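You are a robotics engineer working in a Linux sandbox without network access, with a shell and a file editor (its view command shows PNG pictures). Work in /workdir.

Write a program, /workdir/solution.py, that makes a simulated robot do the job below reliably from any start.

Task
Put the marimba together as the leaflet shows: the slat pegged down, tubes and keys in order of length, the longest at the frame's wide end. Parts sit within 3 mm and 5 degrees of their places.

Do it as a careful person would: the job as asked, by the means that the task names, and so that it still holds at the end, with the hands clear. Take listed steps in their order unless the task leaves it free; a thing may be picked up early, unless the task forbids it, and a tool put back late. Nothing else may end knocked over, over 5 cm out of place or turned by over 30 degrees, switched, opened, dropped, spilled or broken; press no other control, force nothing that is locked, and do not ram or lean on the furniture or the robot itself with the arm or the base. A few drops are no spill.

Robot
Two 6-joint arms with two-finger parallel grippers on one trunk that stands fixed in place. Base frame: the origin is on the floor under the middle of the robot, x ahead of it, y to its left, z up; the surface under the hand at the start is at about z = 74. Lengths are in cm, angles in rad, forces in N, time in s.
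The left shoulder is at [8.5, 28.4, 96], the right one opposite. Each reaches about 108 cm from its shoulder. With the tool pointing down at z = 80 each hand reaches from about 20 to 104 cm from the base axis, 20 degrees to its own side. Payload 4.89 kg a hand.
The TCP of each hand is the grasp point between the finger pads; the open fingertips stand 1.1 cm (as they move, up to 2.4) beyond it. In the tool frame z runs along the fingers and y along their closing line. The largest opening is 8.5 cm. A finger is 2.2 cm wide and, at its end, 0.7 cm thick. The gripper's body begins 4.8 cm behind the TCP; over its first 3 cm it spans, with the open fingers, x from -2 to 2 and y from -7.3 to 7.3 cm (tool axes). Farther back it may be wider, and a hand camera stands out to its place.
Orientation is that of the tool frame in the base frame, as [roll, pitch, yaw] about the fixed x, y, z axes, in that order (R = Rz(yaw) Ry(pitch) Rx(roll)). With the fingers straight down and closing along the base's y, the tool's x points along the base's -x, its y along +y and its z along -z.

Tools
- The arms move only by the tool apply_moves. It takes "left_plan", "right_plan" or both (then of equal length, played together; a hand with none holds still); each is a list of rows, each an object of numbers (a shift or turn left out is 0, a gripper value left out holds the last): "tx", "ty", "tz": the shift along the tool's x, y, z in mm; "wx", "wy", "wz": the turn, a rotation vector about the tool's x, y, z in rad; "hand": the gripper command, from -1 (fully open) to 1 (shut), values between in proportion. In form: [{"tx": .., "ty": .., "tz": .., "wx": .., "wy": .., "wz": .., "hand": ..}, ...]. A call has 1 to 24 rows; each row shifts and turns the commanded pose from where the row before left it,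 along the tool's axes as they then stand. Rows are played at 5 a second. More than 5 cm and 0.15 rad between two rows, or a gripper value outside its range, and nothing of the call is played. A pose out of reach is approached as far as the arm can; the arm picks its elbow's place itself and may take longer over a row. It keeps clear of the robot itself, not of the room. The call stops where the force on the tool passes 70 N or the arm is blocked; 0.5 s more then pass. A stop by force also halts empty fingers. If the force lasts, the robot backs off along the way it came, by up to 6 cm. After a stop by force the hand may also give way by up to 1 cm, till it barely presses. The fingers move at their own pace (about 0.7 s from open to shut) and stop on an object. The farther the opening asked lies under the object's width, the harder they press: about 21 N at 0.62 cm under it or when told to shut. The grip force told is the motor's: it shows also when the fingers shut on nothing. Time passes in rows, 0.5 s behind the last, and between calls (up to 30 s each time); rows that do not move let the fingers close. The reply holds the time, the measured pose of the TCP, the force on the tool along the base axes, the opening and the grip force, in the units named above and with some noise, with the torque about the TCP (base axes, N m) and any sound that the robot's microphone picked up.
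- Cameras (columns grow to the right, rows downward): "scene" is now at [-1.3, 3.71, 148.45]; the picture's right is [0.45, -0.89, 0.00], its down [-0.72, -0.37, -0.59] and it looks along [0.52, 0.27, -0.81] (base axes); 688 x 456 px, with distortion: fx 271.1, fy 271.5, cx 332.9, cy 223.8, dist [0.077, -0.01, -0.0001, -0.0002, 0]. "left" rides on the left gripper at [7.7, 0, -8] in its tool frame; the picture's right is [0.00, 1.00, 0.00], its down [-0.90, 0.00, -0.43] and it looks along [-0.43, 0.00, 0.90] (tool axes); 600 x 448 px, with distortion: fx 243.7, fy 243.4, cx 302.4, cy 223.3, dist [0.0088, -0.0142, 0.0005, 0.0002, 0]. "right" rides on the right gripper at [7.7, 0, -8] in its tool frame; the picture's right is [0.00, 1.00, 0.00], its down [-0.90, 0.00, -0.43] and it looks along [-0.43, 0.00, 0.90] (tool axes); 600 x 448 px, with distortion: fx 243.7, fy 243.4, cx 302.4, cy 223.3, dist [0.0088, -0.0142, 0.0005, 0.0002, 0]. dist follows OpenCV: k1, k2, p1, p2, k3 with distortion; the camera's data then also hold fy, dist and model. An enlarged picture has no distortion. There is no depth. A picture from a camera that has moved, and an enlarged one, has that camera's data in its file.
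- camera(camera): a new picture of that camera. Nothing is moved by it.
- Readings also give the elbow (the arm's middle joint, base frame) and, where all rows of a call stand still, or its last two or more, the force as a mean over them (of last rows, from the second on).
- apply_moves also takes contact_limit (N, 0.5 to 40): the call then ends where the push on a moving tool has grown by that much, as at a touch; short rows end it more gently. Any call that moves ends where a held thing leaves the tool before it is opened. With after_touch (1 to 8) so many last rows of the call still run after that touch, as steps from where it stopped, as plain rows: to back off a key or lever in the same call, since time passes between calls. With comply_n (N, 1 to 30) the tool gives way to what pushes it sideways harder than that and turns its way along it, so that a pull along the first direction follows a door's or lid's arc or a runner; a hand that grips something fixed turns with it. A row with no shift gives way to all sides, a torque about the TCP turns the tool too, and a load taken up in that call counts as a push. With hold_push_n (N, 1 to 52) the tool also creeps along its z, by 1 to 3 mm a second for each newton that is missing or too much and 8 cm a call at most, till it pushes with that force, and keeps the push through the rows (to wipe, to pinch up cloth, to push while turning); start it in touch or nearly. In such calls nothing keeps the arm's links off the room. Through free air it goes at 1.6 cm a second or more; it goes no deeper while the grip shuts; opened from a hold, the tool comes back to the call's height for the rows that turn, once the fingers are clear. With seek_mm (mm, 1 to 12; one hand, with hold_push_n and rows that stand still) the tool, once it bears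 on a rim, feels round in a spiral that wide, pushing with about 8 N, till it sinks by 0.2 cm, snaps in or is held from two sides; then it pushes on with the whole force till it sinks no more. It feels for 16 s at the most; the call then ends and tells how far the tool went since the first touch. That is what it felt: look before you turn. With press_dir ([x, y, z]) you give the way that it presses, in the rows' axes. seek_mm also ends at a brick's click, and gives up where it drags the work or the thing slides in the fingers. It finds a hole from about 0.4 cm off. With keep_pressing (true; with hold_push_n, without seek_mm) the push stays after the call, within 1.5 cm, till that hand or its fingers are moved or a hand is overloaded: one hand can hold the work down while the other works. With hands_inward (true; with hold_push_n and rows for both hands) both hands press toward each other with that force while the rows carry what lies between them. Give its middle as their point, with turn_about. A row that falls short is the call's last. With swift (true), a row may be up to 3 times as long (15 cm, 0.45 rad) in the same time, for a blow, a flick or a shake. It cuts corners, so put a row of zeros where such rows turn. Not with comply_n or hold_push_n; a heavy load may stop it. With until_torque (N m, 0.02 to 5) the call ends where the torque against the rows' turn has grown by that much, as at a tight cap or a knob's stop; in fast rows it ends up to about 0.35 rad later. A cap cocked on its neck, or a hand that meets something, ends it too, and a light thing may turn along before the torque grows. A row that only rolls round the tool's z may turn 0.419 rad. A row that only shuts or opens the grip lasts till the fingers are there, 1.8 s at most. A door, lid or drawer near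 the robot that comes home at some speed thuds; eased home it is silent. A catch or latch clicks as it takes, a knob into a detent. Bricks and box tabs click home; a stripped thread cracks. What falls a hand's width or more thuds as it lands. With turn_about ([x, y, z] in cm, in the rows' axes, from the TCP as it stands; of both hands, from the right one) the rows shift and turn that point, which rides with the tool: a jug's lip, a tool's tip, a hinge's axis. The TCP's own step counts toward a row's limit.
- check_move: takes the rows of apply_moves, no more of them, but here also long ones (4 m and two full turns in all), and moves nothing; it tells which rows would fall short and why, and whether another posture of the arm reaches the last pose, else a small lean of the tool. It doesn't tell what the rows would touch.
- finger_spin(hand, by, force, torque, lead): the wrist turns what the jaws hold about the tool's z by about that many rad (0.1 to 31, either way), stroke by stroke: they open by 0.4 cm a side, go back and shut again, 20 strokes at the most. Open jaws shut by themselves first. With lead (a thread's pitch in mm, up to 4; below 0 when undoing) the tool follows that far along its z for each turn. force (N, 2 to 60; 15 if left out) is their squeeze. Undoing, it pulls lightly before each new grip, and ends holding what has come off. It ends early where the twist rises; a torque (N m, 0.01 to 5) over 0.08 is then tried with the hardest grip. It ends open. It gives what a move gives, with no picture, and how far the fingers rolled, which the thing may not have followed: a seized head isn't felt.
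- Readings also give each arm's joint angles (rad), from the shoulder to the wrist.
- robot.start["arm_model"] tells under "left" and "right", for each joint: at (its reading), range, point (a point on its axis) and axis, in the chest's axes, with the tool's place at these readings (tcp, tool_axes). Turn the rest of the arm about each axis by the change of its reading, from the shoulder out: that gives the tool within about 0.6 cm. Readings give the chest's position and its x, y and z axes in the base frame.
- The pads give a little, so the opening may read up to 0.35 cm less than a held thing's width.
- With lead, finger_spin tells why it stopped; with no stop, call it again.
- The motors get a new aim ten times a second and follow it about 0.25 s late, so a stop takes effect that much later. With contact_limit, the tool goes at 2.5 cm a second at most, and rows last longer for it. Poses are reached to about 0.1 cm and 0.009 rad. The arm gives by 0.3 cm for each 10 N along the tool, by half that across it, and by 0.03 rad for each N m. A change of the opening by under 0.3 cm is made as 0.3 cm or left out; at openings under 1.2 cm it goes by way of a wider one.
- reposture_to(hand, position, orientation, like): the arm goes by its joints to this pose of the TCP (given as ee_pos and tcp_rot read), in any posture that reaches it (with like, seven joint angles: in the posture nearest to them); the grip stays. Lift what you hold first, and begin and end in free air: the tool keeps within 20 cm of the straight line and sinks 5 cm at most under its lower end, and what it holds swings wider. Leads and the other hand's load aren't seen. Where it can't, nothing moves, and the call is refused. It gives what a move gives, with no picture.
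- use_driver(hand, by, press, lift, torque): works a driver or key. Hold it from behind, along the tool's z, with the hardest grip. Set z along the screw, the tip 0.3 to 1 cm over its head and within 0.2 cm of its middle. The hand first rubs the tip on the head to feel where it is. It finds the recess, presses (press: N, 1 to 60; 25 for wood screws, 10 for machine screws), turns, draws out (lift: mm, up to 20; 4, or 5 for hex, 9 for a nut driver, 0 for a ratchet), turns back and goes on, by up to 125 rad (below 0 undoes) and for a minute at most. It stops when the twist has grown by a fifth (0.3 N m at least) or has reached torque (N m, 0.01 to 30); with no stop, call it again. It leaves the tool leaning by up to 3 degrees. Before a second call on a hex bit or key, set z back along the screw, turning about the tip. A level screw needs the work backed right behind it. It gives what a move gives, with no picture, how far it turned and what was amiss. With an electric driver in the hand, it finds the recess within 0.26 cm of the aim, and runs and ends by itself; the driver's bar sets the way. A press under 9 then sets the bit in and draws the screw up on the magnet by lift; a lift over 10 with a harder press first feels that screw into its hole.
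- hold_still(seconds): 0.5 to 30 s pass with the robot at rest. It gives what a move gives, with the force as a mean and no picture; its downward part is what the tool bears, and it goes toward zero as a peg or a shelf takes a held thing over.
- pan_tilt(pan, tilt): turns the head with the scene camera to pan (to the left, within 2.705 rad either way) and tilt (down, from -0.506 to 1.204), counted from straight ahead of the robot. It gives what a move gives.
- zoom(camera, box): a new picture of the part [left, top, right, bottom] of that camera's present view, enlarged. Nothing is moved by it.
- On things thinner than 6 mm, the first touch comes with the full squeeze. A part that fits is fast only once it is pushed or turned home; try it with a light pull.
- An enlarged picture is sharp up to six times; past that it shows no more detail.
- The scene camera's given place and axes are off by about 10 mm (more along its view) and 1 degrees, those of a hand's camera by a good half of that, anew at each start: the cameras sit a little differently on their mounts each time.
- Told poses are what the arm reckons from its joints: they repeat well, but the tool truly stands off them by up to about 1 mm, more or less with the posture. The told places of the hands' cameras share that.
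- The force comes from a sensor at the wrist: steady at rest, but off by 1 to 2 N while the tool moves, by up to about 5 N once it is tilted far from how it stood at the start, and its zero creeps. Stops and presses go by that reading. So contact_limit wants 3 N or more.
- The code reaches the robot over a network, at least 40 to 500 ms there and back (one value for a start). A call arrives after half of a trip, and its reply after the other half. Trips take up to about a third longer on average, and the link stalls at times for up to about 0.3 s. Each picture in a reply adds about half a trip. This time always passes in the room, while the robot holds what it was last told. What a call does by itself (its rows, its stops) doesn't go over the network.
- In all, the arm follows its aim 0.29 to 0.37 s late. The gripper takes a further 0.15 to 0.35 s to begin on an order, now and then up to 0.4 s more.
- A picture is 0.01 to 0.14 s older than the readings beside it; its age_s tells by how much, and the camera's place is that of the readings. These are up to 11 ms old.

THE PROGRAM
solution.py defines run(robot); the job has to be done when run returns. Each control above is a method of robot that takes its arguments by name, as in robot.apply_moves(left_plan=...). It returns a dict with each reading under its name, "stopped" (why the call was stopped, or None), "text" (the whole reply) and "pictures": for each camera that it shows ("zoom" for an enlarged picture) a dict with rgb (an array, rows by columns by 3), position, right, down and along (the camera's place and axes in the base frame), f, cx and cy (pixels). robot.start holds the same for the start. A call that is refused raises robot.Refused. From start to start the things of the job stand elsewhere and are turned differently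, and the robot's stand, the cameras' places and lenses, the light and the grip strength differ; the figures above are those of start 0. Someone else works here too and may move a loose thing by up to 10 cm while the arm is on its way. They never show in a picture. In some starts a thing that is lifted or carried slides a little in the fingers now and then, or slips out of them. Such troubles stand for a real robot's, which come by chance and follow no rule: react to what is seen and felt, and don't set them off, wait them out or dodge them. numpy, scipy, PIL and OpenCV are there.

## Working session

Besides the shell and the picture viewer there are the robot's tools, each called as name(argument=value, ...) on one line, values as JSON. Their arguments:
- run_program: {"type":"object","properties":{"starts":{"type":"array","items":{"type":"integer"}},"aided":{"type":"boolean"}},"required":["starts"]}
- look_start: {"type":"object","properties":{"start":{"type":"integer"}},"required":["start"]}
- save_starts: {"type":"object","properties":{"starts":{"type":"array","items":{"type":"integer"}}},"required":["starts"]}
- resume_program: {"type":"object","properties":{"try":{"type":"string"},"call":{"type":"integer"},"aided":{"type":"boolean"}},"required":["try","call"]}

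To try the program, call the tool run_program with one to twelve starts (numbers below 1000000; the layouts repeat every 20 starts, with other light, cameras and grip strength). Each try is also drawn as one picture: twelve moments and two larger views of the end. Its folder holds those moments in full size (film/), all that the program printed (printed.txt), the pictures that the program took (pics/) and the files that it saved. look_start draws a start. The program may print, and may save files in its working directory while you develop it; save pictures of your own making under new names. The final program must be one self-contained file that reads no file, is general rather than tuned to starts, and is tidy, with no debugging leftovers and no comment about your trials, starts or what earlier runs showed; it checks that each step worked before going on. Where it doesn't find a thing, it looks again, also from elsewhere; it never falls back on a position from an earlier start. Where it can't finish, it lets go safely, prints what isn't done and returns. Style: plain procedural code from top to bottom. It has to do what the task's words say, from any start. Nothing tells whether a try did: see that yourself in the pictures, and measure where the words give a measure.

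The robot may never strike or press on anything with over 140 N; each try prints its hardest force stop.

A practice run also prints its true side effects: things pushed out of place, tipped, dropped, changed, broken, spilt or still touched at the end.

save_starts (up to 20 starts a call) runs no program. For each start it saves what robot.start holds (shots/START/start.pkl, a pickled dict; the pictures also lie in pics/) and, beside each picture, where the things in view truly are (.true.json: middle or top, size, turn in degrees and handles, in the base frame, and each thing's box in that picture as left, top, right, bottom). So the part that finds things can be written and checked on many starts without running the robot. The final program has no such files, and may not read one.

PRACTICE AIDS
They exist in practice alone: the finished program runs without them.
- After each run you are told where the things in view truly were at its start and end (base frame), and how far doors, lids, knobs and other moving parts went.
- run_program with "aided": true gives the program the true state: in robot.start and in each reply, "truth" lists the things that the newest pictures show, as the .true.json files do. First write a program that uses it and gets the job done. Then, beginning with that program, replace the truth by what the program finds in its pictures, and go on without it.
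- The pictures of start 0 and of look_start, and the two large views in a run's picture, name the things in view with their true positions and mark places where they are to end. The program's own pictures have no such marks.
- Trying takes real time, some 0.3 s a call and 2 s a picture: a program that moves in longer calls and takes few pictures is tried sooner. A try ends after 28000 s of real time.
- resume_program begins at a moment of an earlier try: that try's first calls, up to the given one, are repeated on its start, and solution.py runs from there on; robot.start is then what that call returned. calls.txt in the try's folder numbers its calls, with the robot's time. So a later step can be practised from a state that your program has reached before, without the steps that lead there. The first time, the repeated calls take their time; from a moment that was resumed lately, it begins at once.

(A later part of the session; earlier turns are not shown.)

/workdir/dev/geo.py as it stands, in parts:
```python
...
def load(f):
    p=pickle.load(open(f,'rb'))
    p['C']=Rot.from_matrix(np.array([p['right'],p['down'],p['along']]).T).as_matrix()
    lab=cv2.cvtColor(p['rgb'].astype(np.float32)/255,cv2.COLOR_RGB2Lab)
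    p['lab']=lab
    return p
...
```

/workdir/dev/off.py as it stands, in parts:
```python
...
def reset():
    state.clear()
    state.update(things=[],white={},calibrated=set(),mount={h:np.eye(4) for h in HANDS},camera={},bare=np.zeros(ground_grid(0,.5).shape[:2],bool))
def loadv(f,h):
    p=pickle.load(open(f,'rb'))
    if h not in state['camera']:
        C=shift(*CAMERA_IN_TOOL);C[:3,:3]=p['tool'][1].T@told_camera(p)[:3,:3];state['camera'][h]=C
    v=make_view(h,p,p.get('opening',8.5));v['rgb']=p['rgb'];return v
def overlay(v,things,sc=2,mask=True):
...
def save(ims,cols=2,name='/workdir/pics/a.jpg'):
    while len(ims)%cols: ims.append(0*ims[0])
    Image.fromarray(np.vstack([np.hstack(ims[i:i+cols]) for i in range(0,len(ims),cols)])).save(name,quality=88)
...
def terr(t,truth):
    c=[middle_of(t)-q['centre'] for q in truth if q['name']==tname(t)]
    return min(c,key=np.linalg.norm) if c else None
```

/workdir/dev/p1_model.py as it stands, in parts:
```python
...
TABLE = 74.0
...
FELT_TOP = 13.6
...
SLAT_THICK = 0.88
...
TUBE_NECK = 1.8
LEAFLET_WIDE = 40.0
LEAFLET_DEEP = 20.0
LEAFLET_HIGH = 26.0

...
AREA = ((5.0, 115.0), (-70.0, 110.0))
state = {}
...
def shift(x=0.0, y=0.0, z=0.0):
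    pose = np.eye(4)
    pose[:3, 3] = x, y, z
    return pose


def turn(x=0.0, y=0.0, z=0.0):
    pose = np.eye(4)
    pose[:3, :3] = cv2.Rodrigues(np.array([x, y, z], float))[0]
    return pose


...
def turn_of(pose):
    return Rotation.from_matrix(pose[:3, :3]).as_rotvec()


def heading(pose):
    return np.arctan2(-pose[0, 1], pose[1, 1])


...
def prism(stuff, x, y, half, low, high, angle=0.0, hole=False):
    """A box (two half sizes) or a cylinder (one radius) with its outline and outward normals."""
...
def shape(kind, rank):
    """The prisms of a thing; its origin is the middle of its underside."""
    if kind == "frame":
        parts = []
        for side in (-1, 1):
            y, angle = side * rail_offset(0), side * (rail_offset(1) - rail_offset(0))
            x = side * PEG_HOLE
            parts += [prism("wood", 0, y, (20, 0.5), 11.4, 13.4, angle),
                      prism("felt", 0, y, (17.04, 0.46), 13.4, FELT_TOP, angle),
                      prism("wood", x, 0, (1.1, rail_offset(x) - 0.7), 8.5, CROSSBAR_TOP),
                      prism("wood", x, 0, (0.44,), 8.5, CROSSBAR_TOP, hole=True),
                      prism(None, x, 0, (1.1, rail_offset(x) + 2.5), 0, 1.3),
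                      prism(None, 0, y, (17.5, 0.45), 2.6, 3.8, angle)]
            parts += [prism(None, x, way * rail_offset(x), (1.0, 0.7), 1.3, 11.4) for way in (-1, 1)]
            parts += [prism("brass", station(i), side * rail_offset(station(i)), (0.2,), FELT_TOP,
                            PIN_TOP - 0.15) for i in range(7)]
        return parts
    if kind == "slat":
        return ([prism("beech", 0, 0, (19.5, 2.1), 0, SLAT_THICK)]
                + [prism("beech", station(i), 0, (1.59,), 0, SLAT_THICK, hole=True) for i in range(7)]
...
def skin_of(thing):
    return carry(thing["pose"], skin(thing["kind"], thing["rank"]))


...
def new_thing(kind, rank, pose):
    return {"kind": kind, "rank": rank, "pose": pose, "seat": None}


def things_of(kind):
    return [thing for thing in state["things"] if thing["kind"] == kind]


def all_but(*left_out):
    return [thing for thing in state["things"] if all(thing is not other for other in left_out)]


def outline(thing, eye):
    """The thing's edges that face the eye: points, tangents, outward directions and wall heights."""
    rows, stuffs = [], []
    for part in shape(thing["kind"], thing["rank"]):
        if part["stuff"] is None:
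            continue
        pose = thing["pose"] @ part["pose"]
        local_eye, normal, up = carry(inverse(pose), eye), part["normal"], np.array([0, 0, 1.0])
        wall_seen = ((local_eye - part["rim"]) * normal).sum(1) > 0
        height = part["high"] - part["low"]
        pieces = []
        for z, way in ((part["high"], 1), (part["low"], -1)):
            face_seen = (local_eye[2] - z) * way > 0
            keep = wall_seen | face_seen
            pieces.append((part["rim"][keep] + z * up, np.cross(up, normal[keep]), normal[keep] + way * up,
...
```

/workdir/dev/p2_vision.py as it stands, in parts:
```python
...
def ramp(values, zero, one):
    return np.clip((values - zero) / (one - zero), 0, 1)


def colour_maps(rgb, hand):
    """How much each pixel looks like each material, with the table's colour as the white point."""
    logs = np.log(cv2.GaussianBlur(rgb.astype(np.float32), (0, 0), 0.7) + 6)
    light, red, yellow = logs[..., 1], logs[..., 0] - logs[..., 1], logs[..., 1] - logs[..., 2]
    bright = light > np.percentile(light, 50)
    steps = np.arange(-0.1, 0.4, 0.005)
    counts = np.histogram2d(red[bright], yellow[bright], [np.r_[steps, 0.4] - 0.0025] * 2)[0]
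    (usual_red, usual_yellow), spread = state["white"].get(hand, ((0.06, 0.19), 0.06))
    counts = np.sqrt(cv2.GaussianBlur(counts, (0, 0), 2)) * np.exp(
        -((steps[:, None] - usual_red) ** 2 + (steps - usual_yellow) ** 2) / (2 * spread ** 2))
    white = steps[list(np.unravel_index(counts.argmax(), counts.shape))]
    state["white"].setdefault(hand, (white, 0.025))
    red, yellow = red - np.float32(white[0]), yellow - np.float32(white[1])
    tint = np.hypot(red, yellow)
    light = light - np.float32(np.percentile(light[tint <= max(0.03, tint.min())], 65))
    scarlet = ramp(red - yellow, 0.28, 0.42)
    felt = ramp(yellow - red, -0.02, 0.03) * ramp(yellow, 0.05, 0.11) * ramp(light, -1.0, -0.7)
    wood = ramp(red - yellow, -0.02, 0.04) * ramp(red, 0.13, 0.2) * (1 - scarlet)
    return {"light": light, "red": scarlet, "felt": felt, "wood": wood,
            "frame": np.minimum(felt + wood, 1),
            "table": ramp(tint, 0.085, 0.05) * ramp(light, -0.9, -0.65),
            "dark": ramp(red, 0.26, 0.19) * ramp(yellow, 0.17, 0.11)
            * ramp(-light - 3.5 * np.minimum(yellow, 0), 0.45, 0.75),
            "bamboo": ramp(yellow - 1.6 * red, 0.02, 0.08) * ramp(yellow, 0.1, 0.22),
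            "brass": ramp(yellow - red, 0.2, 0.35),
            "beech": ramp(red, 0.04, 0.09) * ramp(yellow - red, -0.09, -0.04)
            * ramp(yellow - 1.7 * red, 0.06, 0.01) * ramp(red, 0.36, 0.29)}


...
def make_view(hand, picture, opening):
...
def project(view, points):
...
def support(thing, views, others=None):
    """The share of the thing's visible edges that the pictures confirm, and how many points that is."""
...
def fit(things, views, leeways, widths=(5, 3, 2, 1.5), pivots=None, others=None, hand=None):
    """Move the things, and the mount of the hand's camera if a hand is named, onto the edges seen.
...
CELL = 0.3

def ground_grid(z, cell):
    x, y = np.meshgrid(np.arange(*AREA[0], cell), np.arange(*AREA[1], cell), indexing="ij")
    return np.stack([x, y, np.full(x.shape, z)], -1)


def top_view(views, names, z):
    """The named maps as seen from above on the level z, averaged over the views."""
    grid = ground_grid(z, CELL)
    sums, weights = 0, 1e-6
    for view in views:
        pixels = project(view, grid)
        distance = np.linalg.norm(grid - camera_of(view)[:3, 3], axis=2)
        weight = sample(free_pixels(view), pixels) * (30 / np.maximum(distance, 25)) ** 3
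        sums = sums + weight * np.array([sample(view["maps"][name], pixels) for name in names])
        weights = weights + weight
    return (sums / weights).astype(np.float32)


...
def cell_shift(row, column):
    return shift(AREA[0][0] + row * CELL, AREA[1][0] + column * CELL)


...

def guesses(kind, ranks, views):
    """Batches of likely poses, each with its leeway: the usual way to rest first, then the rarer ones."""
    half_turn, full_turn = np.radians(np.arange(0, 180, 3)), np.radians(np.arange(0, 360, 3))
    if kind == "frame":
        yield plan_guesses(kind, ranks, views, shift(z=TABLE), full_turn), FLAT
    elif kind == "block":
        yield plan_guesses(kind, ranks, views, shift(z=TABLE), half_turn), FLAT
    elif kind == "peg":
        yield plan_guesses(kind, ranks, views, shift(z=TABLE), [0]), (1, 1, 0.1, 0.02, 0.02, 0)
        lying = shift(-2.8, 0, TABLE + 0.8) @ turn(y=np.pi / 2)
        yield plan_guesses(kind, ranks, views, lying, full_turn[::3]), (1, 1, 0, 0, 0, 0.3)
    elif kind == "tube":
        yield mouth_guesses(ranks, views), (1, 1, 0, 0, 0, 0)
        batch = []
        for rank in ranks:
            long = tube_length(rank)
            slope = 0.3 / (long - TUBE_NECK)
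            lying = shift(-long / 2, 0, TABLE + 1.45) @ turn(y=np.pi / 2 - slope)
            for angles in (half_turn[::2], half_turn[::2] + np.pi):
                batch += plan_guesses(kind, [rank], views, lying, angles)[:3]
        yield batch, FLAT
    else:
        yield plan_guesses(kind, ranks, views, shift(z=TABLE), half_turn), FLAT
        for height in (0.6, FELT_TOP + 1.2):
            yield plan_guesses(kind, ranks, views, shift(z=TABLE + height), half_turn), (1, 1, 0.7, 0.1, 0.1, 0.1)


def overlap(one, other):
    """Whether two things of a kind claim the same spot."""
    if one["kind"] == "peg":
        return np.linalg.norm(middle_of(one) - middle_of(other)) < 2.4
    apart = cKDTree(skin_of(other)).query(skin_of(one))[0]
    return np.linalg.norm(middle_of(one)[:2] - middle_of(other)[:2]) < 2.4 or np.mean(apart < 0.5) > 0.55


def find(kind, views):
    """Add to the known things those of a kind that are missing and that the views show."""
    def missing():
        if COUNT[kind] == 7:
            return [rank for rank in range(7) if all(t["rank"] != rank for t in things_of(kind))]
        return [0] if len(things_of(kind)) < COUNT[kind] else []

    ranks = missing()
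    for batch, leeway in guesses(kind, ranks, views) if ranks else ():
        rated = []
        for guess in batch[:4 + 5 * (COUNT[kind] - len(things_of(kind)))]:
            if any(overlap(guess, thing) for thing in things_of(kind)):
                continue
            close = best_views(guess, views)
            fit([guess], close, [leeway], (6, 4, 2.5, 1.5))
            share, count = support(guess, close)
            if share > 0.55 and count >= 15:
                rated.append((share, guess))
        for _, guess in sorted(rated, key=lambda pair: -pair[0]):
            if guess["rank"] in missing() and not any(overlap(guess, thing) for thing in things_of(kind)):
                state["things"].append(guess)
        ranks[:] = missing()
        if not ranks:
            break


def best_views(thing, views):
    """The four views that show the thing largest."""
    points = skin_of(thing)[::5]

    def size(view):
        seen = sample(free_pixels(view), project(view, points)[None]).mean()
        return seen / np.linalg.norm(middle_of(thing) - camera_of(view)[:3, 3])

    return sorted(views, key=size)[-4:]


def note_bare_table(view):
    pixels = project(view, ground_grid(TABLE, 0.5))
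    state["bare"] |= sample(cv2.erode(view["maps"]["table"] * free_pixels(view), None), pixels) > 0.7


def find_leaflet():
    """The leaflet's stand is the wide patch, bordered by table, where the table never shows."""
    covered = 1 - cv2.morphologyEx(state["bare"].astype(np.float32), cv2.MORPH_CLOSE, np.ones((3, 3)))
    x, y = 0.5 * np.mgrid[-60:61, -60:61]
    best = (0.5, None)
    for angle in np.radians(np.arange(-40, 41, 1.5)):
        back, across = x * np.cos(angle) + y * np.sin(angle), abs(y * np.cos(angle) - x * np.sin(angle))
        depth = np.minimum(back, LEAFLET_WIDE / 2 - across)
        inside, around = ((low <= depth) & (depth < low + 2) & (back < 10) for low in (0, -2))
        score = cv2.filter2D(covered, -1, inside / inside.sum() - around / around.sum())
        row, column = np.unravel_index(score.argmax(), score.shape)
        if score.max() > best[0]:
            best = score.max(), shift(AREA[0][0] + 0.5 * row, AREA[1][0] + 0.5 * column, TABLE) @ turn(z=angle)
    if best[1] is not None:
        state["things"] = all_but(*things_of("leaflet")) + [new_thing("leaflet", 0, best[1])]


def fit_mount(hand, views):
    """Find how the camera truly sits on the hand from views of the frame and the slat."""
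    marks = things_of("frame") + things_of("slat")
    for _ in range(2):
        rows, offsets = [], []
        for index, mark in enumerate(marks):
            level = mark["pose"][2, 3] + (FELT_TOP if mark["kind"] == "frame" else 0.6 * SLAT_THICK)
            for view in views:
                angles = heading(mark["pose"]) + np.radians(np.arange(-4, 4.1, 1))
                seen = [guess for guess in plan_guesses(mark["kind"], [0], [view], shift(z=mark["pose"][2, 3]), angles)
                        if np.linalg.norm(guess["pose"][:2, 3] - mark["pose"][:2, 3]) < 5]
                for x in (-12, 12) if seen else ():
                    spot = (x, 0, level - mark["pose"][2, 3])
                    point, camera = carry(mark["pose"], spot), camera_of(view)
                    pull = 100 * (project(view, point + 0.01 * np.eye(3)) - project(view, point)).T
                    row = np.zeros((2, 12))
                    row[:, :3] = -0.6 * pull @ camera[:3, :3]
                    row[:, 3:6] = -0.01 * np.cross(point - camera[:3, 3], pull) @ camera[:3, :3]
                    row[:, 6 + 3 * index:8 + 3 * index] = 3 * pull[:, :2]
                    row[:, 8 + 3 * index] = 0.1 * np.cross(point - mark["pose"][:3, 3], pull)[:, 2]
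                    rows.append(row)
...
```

```bash
cd /workdir/dev; python3 - <<'E'
s=open('p2_vision.py').read()
a=s.index('def find(kind');b=s.index('def best_views')
s=s[:a]+'''def missing_ranks(kind):
    if COUNT[kind] == 7:
        return [rank for rank in range(7) if all(thing["rank"] != rank for thing in things_of(kind))]
    return [0] if len(things_of(kind)) < COUNT[kind] else []


def is_new(guess):
    kind = guess["kind"]
    return guess["rank"] in missing_ranks(kind) and not any(overlap(guess, thing) for thing in things_of(kind))


def find(kind, views):
    """Add to the known things those of a kind that are missing and that the views show."""
    for batch, leeway in guesses(kind, views) if missing_ranks(kind) else ():
        doubtful = []
        for guess in filter(is_new, batch):
            close = best_views(guess, views)
            fit([guess], close, [leeway], (6, 4, 2.5, 1.5))
            share, count = support(guess, close)
            if share > 0.85 and count >= 15:
                state["things"].append(guess)
            else:
                doubtful.append((share * (count >= 15), guess))
            if len(doubtful) > 4 + 4 * len(missing_ranks(kind)):
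                break
        for share, guess in sorted(doubtful, key=lambda pair: -pair[0]):
            if share > 0.55 and is_new(guess):
                state["things"].append(guess)
        if not missing_ranks(kind):
            break


'''+s[b:]
a=s.index('def guesses(');b=s.index('def overlap')
s=s[:a]+s[a:b].replace('def guesses(kind, ranks, views)','def guesses(kind, views)').replace('ranks','missing_ranks(kind)')+s[b:]
open('p2_vision.py','w').write(s)
E
cat > t1.py <<'E'
exec(open('/workdir/dev/off.py').read())
for s in sys.argv[1:]:
    reset();d=f'/workdir/runs/007_start{s}/';truth=pickle.load(open(d+'truth.pkl','rb'));V=[];t0=time.time()
    for h in HANDS:
        C=[loadv(d+f'c{h}{k}.pkl',h) for k in range(4)]
        find('frame',C[:1]);find('slat',C[:1])
        if h=='left':print([(t['kind'],terr(t,truth),round(support(t,C[:1])[0],2)) for t in state['things']])
        ok=fit_mount(h,C);M=state['mount'][h]
        print(s,h,ok,M[:3,3],turn_of(M)*1000,*[f"{terr(t,truth)[:2]}{np.array([support(t,[v])[0] for v in C])}" for t in state['things']],round(time.time()-t0,1))
        V+=C+[loadv(d+f'u{h}{k}.pkl',h) for k in range(4)]
    for v in V: note_bare_table(v)
    for k in('tube','block','peg','key'): find(k,V)
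    print(' '.join(f"{t['kind'][0]}{t['rank']}:{support(t,best_views(t,V))[0]:.2f}/{(np.linalg.norm(terr(t,truth)[:2]) if terr(t,truth) is not None else -1):.2f}" for t in state['things']),len(state['things']),round(time.time()-t0,1))
    pickle.dump(dict(state),open(f'/tmp/st{s}.pkl','wb'))
    T=top_view(V,['wood','table','dark'],74.1);np.save(f'/tmp/top{s}.npy',(np.dstack(T)*255).astype(np.uint8))
E
export OMP_NUM_THREADS=1 OPENBLAS_NUM_THREADS=1; (python3 t1.py 0 2 5 >/tmp/a.txt 2>&1 & python3 t1.py 13 17 18 >/tmp/b.txt 2>&1; wait); cat /tmp/a.txt /tmp/b.txt
python3 - <<'E'
exec(open('/workdir/dev/off.py').read())
ims=[]
for s in(0,2,5,13,17,18):
    t=np.load(f'/tmp/top{s}.npy');b=pickle.load(open(f'/tmp/st{s}.pkl','rb'))['bare']
    t[...,1]=t[...,1]//2+cv2.resize(b.astype(np.uint8)*120,t.shape[1::-1]);ims.append(t)
save(ims,2)
E
```

```text
[('frame', array([ 0.47, -0.16, -0.08]), 0.55), ('slat', array([ 0.71, -0.  ,  0.04]), 0.86)]
0 left True [ 0.39 -0.17 -0.68] [10.82 -7.24 -1.54] [-0.09  0.03][0.91 0.93 0.93 0.93] [-0.17  0.12][0.92 0.92 0.89 0.87] 6.5
0 right True [ 0.15 -0.   -0.29] [ 0.01  3.63 -1.15] [0.01 0.2 ][0.89 0.88 0.89 0.82] [-0.05  0.18][0.9  0.94 0.88 0.91] 9.9
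f0:0.72/0.20 s0:0.79/0.19 t1:0.85/0.09 t0:0.81/0.20 t3:0.73/0.11 t2:0.72/0.23 t5:0.72/0.16 t6:0.70/-1.00 t4:0.69/0.18 b0:0.87/-1.00 p0:0.82/0.19 p0:0.79/0.12 k1:0.92/0.13 k4:0.89/0.18 k5:0.93/0.21 k6:0.93/-1.00 k3:0.94/0.16 k2:0.99/0.11 k0:0.94/0.18 19 19.1
[('slat', array([-1.5 , -0.54,  0.04]), 0.6)]
2 left True [0.34 0.57 1.11] [-10.31  -1.5    5.47] [-0.06 -0.09][0.94 0.94 0.92 0.92] 4.4
2 right True [-0.28 -0.27  1.06] [-4.37 -9.06 -0.74] [ 0.07 -0.12][0.95 0.95 0.95 0.95] 8.2
s0:0.87/0.14 t0:0.78/0.05 t2:0.77/0.15 t4:0.77/0.14 t5:0.79/0.01 t1:0.75/0.07 t3:0.73/0.01 t6:0.72/-1.00 b0:0.97/-1.00 p0:0.91/0.11 p0:0.92/0.18 k3:0.96/0.16 k1:0.93/0.03 k6:0.90/-1.00 k0:0.95/0.12 k4:0.91/0.07 k2:0.99/0.12 k5:0.93/0.16 18 16.4
[('slat', array([-0.47,  0.47,  0.04]), 0.85)]
5 left True [-0.31  0.44 -0.32] [-5.43 -0.4  -7.97] [-0.01  0.01][0.94 0.96 0.95 0.91] 4.3
5 right True [-0.44  0.13  0.04] [-4.38  3.77 10.59] [ 0.02 -0.02][0.93 0.97 0.95 0.95] [ 0.01 -0.02][0.95 0.95 0.93 0.81] 10.3
s0:0.93/0.03 f0:0.94/0.03 t2:0.87/0.01 t4:0.85/0.08 t1:0.83/0.09 t3:0.83/0.08 t0:0.81/0.06 t5:0.80/0.02 t6:0.76/-1.00 b0:0.94/-1.00 p0:0.93/0.04 p0:0.88/0.05 k1:0.98/0.07 k4:0.97/0.06 k6:0.96/-1.00 k2:0.97/0.03 k5:0.96/0.11 k0:0.89/0.03 k3:0.95/0.05 19 18.8
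[('slat', array([0.38, 0.39, 0.04]), 0.77)]
13 left True [-0.31 -0.74  0.14] [-3.64 -1.03  6.16] [-0.05  0.12][0.92 0.89 0.93 0.92] 4.5
13 right True [ 0.53 -0.14 -0.48] [-1.79  0.42 -2.97] [-0.02 -0.14][0.92 0.91 0.88 0.9 ] 8.4
s0:0.58/0.14 t1:0.85/0.05 t5:0.82/0.13 t0:0.74/0.07 t2:0.72/0.10 t6:0.72/-1.00 t4:0.69/0.09 t3:0.63/0.14 b0:0.91/-1.00 p0:0.83/0.09 p0:0.80/0.04 k0:0.93/0.14 k6:0.91/-1.00 k2:0.91/0.12 k3:0.95/0.10 k4:0.89/0.16 k5:0.87/0.06 k1:0.77/0.05 18 17.5
[('slat', array([0.68, 0.45, 0.04]), 0.86)]
17 left True [-0.73 -0.44 -0.72] [ 1.54  9.75 -8.53] [-0.09 -0.05][0.92 0.88 0.96 0.88] 4.3
17 right True [ 0.04  0.07 -0.19] [-8.16  4.53  2.13] [-0.1   0.06][0.93 0.9  0.94 0.93] 8.1
s0:0.83/0.12 t1:0.81/0.10 t6:0.79/-1.00 t0:0.76/0.15 t4:0.74/0.19 t5:0.73/0.11 t2:0.69/0.11 t3:0.67/0.04 b0:0.86/-1.00 p0:0.79/0.09 p0:0.83/0.12 k1:0.91/0.06 k3:0.93/0.13 k4:0.96/0.16 k6:0.89/-1.00 k0:0.95/0.02 k5:0.96/0.13 k2:0.87/0.12 18 17.4
[('frame', array([-0.01, -0.38, -0.08]), 0.72), ('slat', array([ 0.15, -0.62,  0.04]), 0.88)]
18 left True [ 0.14  0.18 -0.41] [ 3.07  8.36 13.86] [ 0.04 -0.06][0.96 0.95 0.95 0.83] [0.03 0.03][0.93 0.93 0.92 0.89] 6.3
18 right True [0.54 0.26 0.72] [11.44 -0.45  9.09] [-0.03  0.04][0.89 0.91 0.91 0.81] [-0.06  0.05][0.94 0.94 0.97 0.95] 9.4
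f0:0.78/0.05 s0:0.90/0.08 t1:0.82/0.04 t4:0.80/0.11 t2:0.77/0.09 t3:0.75/0.10 t5:0.73/0.10 t0:0.73/0.17 t6:0.74/-1.00 b0:0.96/-1.00 p0:0.91/0.15 p0:0.82/0.07 k1:0.97/0.08 k2:0.95/0.13 k3:0.95/0.15 k5:0.93/0.11 k0:0.96/0.05 k6:0.95/-1.00 k4:0.93/0.09 19 18.3
```

View /workdir/pics/a.jpg

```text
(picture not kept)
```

```bash
cd /workdir/dev
python3 - <<'E'
s=open('p1_model.py').read()
s=s.replace('LEAFLET_WIDE = 40.0','LEAFLET_WIDE = 42.0')
open('p1_model.py','w').write(s)
s=open('p2_vision.py').read()
a=s.index('def find_leaflet');b=s.index('def fit_mount')
s=s[:a]+'''def find_leaflet():
    """The leaflet's stand is the wide patch, bordered by table, where the table never shows."""
    covered = 1 - cv2.morphologyEx(state["bare"].astype(np.float32), cv2.MORPH_CLOSE, np.ones((3, 3)))
    x, y = 0.5 * np.mgrid[-60:61, -60:61]
    best = (0.7, None)
    for angle in np.radians(np.arange(-45, 46, 1.5)):
        back, across = x * np.cos(angle) + y * np.sin(angle), abs(y * np.cos(angle) - x * np.sin(angle))
        foot, beyond = abs(back - 1) < 1, across - LEAFLET_WIDE / 2
        zones = ((1, foot & (beyond < 0)), (1, (abs(back - 7) < 3) & (across < 12)),
                 (-1, (abs(back + 1) < 1) & (beyond < 0)), (-1, foot & (abs(beyond - 1) < 1)))
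        score = cv2.filter2D(covered, -1, sum(sign * zone / zone.sum() / 2 for sign, zone in zones))
        row, column = np.unravel_index(score.argmax(), score.shape)
        if score.max() > best[0]:
            best = score.max(), shift(AREA[0][0] + 0.5 * row, AREA[1][0] + 0.5 * column, TABLE) @ turn(z=angle)
    if best[1] is not None:
        state["things"] = all_but(*things_of("leaflet")) + [new_thing("leaflet", 0, best[1])]


'''+s[b:]
s=s.replace('''        doubtful = []
        for guess in filter''','''        if any(view["hand"] not in state["calibrated"] for view in views):
            leeway = np.maximum(leeway, (1, 1, 0.7, 0.01, 0.01, 0))
        doubtful = []
        for guess in filter''')
s=s.replace('''    marks = things_of("frame") + things_of("slat")
    for _ in range(2):''','''    marks = things_of("frame") + things_of("slat")
    for mark in marks:
        mark["pose"] = shift(*mark["pose"][:2, 3], TABLE) @ turn(z=heading(mark["pose"]))
    for _ in range(2):''')
s=s.replace('''            level = mark["pose"][2, 3] + (FELT_TOP if mark["kind"] == "frame" else 0.6 * SLAT_THICK)
''','').replace('spot = (x, 0, level - mark["pose"][2, 3])','spot = (x, 0, FELT_TOP - 1 if mark["kind"] == "frame" else SLAT_THICK / 2)').replace('shift(z=mark["pose"][2, 3]), angles','shift(z=TABLE), angles')
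open('p2_vision.py','w').write(s)
E
sed -i "s/^    pickle.dump(dict(state)/    find_leaflet();print([(t['pose'][:2,3],np.degrees(heading(t['pose']))) for t in things_of('leaflet')])\n&/" t1.py
export OMP_NUM_THREADS=1 OPENBLAS_NUM_THREADS=1; (python3 t1.py 0 2 5 >/tmp/a.txt 2>&1 & python3 t1.py 13 17 18 >/tmp/b.txt 2>&1; wait); cat /tmp/a.txt /tmp/b.txt | cut -c1-150
python3 - <<'E'
exec(open('/workdir/dev/off.py').read())
ims=[]
for s in(0,17):
    reset();state.update(pickle.load(open(f'/tmp/st{s}.pkl','rb')))
    d=f'/workdir/runs/007_start{s}/'
    p=pickle.load(open(f'/workdir/shots/{s}/start.pkl','rb'))['pictures']['scene'];state['camera']['scene']=np.eye(4);state['mount']['scene']=np.eye(4)
    v=make_view('scene',p,8.5);v['rgb']=p['rgb'];ims.append(overlay(v,things_of('leaflet'),2,False)[:500,380:980])
    v=loadv(d+'uleft2.pkl','left');ims.append(overlay(v,things_of('leaflet'),2,False)[396:,:600])
save(ims,2)
E
```

```text
[('frame', array([ 0.69, -0.11, -0.45]), 0.94), ('slat', array([ 0.7 ,  0.01, -0.41]), 0.92)]
0 left True [ 0.39 -0.17 -0.68] [10.82 -7.26 -1.53] [-0.09  0.03][0.91 0.93 0.93 0.93] [-0.17  0.12][0.92 0.92 0.89 0.87] 6.2
0 right True [ 0.15 -0.   -0.29] [ 0.    3.61 -1.11] [0.01 0.2 ][0.89 0.88 0.89 0.85] [-0.05  0.18][0.9  0.94 0.88 0.91] 9.5
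f0:0.72/0.20 s0:0.79/0.19 t1:0.85/0.09 t0:0.81/0.20 t3:0.73/0.11 t2:0.72/0.23 t5:0.72/0.16 t6:0.70/-1.00 t4:0.69/0.18 b0:0.87/-1.00 p0:0.82/0.19 p0:0.
[(array([76.5, 21.5]), np.float64(-4.5))]
[('slat', array([-1.44, -0.48,  0.81]), 0.94)]
2 left True [0.34 0.57 1.11] [-10.31  -1.51   5.47] [-0.06 -0.09][0.94 0.94 0.92 0.92] 4.2
2 right True [-0.4  -0.25  1.12] [-2.95 -5.88 -3.93] [ 0.06 -0.18][0.95 0.95 0.95 0.96] [ 0.13 -0.11][0.91 0.91 0.9  0.76] 9.7
s0:0.85/0.19 f0:0.86/0.17 t3:0.77/0.01 t4:0.76/0.19 t1:0.75/0.07 t5:0.78/0.01 t0:0.74/0.09 t2:0.73/0.14 t6:0.65/-1.00 b0:0.94/-1.00 p0:0.90/0.14 p0:0.
[(array([79.,  9.]), np.float64(4.5))]
[('frame', array([-0.47,  0.98, -0.46]), 0.59), ('slat', array([-0.48,  0.5 , -0.42]), 0.94)]
5 left False [-0.33  0.47 -0.3 ] [-4.61  0.13 -8.84] [ 0.01 -0.17][0.35 0.3  0.29 0.36] [-0.01 -0.01][0.94 0.96 0.94 0.91] 6.1
5 right False [-0.45  0.14  0.04] [-4.31  4.06  8.62] [ 0.07 -0.36][0.39 0.35 0.3  0.26] [ 0.02 -0.05][0.94 0.97 0.94 0.96] 9.1
f0:0.30/0.37 s0:0.93/0.05 t4:0.86/0.08 t2:0.86/0.03 t1:0.83/0.10 t3:0.81/0.08 t5:0.81/0.00 t0:0.80/0.10 t6:0.76/-1.00 b0:0.93/-1.00 p0:0.93/0.06 p0:0.
[(array([71.5,  7. ]), np.float64(-0.0))]
[('slat', array([0.4 , 0.36, 0.48]), 0.92)]
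13 left True [-0.32 -0.74  0.14] [-3.63 -0.99  6.11] [-0.05  0.12][0.92 0.89 0.93 0.92] 4.4
13 right True [ 0.53 -0.14 -0.48] [-1.79  0.42 -2.97] [-0.02 -0.14][0.92 0.91 0.88 0.9 ] 8.3
s0:0.58/0.14 t1:0.86/0.05 t5:0.82/0.13 t0:0.74/0.08 t2:0.73/0.10 t6:0.72/-1.00 t4:0.69/0.09 t3:0.63/0.14 b0:0.91/-1.00 p0:0.83/0.09 p0:0.80/0.04 k0:0.
[(array([74.5, 36. ]), np.float64(7.499999999999999))]
[('frame', array([ 0.78,  0.47, -0.47]), 0.95), ('slat', array([ 0.68,  0.46, -0.39]), 0.93)]
17 left True [-0.79 -0.38 -0.68] [ 3.65 10.91 -9.15] [0.02 0.09][0.93 0.93 0.95 0.91] [-0.09 -0.07][0.93 0.88 0.96 0.87] 6.1
17 right True [ 0.04  0.09 -0.15] [-7.15  4.34  3.3 ] [0.03 0.08][0.88 0.89 0.89 0.91] [-0.09  0.07][0.93 0.9  0.94 0.93] 9.2
f0:0.82/0.09 s0:0.76/0.11 t1:0.81/0.09 t6:0.78/-1.00 t0:0.77/0.16 t4:0.74/0.20 t5:0.69/0.11 t2:0.65/0.13 t3:0.62/0.05 b0:0.88/-1.00 p0:0.70/0.10 p0:0.
[(array([107.5, -33. ]), np.float64(-0.0))]
[('frame', array([ 0.16, -0.5 , -0.46]), 0.96), ('slat', array([ 0.15, -0.66, -0.4 ]), 0.94)]
18 left True [ 0.15  0.18 -0.41] [ 3.07  8.34 13.89] [ 0.04 -0.06][0.96 0.95 0.95 0.83] [0.03 0.03][0.93 0.93 0.92 0.89] 5.8
18 right True [0.53 0.26 0.72] [11.43 -0.36  8.95] [-0.03  0.04][0.89 0.91 0.92 0.8 ] [-0.06  0.05][0.95 0.94 0.97 0.95] 8.7
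f0:0.78/0.05 s0:0.90/0.08 t1:0.82/0.04 t4:0.80/0.11 t2:0.77/0.09 t3:0.75/0.10 t0:0.73/0.17 t5:0.73/0.10 t6:0.75/-1.00 b0:0.96/-1.00 p0:0.91/0.15 p0:0.
[(array([82. , 25.5]), np.float64(-0.0))]
```

View /workdir/pics/a.jpg

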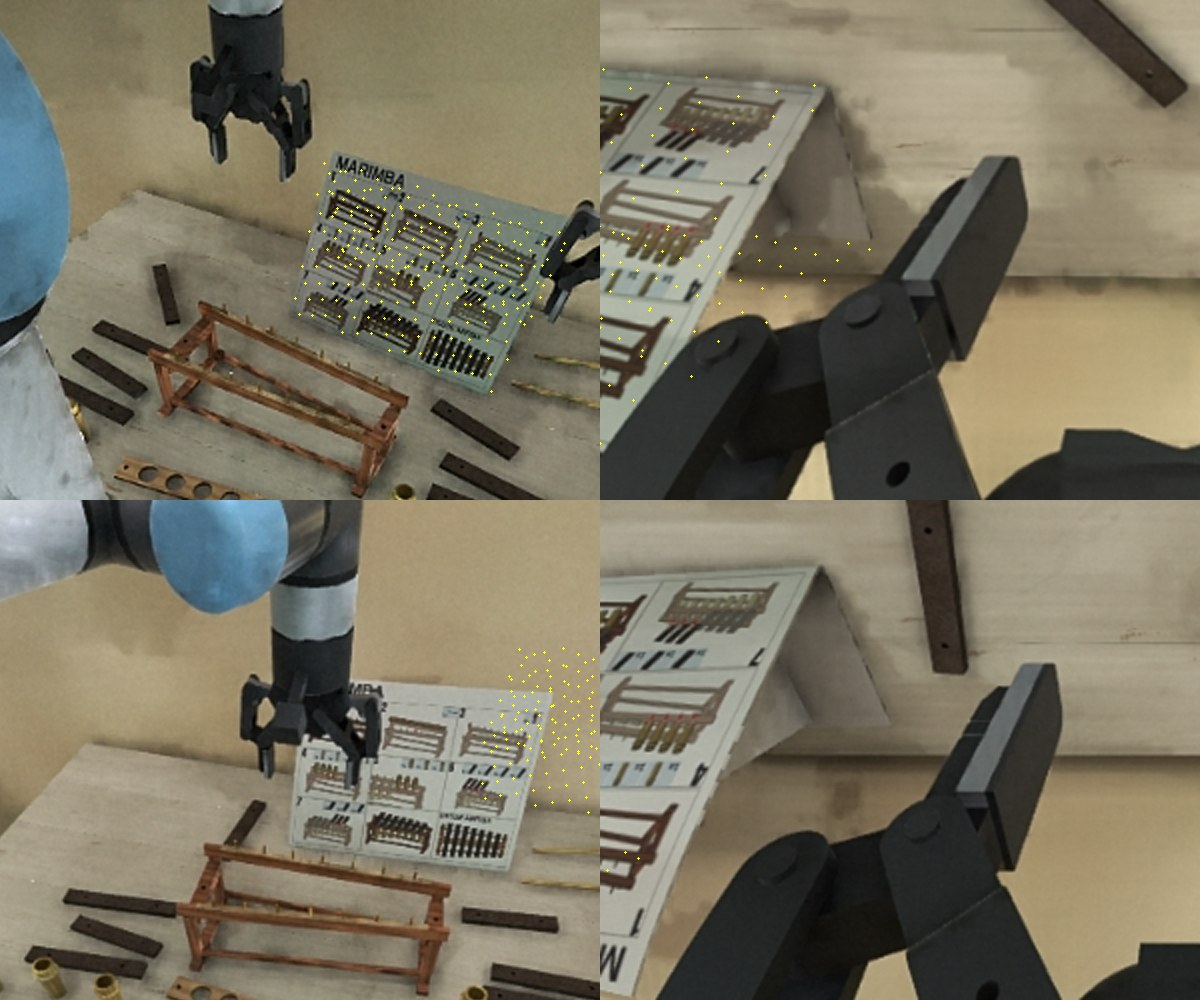

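```bash
cd /workdir/dev; python3 - <<'E'
s=open('p1_model.py').read()
s=s.replace('LEAFLET_DEEP = 20.0','LEAFLET_DEEP = 22.0').replace('LEAFLET_HIGH = 26.0','LEAFLET_HIGH = 31.0')
s=s.replace('prism(None,','prism("wood",')
s=s.replace('''        if part["stuff"] is None:
            continue
''','')
open('p1_model.py','w').write(s)
s=open('p2_vision.py').read()
a=s.index('def find_leaflet');b=s.index('def fit_mount')
s=s[:a]+'''def find_leaflet(views):
    """The leaflet's foot is a wide strip of paper with bare table before it and at both its ends."""
    bare = cv2.morphologyEx(state["bare"].astype(np.float32), cv2.MORPH_CLOSE, np.ones((5, 5)))
    paper = top_view(views, ["paper"], TABLE + 0.5)[0] - bare
    x, y = CELL * np.mgrid[-85:86, -85:86]
    best = (0.7, None)
    for angle in np.radians(np.arange(-45, 46, 1.5)):
        back, across = x * np.cos(angle) + y * np.sin(angle), abs(y * np.cos(angle) - x * np.sin(angle))
        foot, beyond = abs(back - 1) < 1, across - LEAFLET_WIDE / 2
        zones = ((paper, foot & (beyond < 0)), (bare, (abs(back + 1) < 1) & (beyond < 0)),
                 (bare, foot & (abs(beyond - 1) < 1)))
        score = sum(cv2.filter2D(picture, -1, zone / zone.sum()) for picture, zone in zones) / 3
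        if score.max() > best[0]:
            best = score.max(), cell_shift(*np.unravel_index(score.argmax(), score.shape)) @ turn(z=angle)
    if best[1] is not None:
        state["things"] = all_but(*things_of("leaflet")) + [new_thing("leaflet", 0, shift(z=TABLE) @ best[1])]


'''+s[b:]
s=s.replace('''            "brass": ramp''','''            "paper": ramp(yellow, -0.02, -0.07) * ramp(light, -0.7, -0.4),
            "brass": ramp''')
s=s.replace('def ground_grid(z, cell):','def ground_grid(z):').replace('np.arange(*AREA[0], cell), np.arange(*AREA[1], cell)','np.arange(*AREA[0], CELL), np.arange(*AREA[1], CELL)').replace('ground_grid(z, CELL)','ground_grid(z)').replace('ground_grid(TABLE, 0.5)','ground_grid(TABLE)')
open('p2_vision.py','w').write(s)
E
sed -i 's/ground_grid(0,.5)/ground_grid(0)/' off.py
python3 - <<'E'
exec(open('/workdir/dev/off.py').read())
ims=[]
for s in(18,):
    reset();state.update(pickle.load(open(f'/tmp/st{s}.pkl','rb')))
    d=f'/workdir/runs/007_start{s}/'
    for f in('cleft0','cleft2'):
        v=loadv(d+f+'.pkl','left');F=things_of('frame');q=project(v,skin_of(F[0]));c=np.clip(q.mean(0)*3,(700,400),(1100,900)).astype(int)
        ims.append(overlay(v,F,3,False)[c[1]-350:c[1]+350,c[0]-700:c[0]+700])
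save(ims,1)
E
```

```text
(no output)
```

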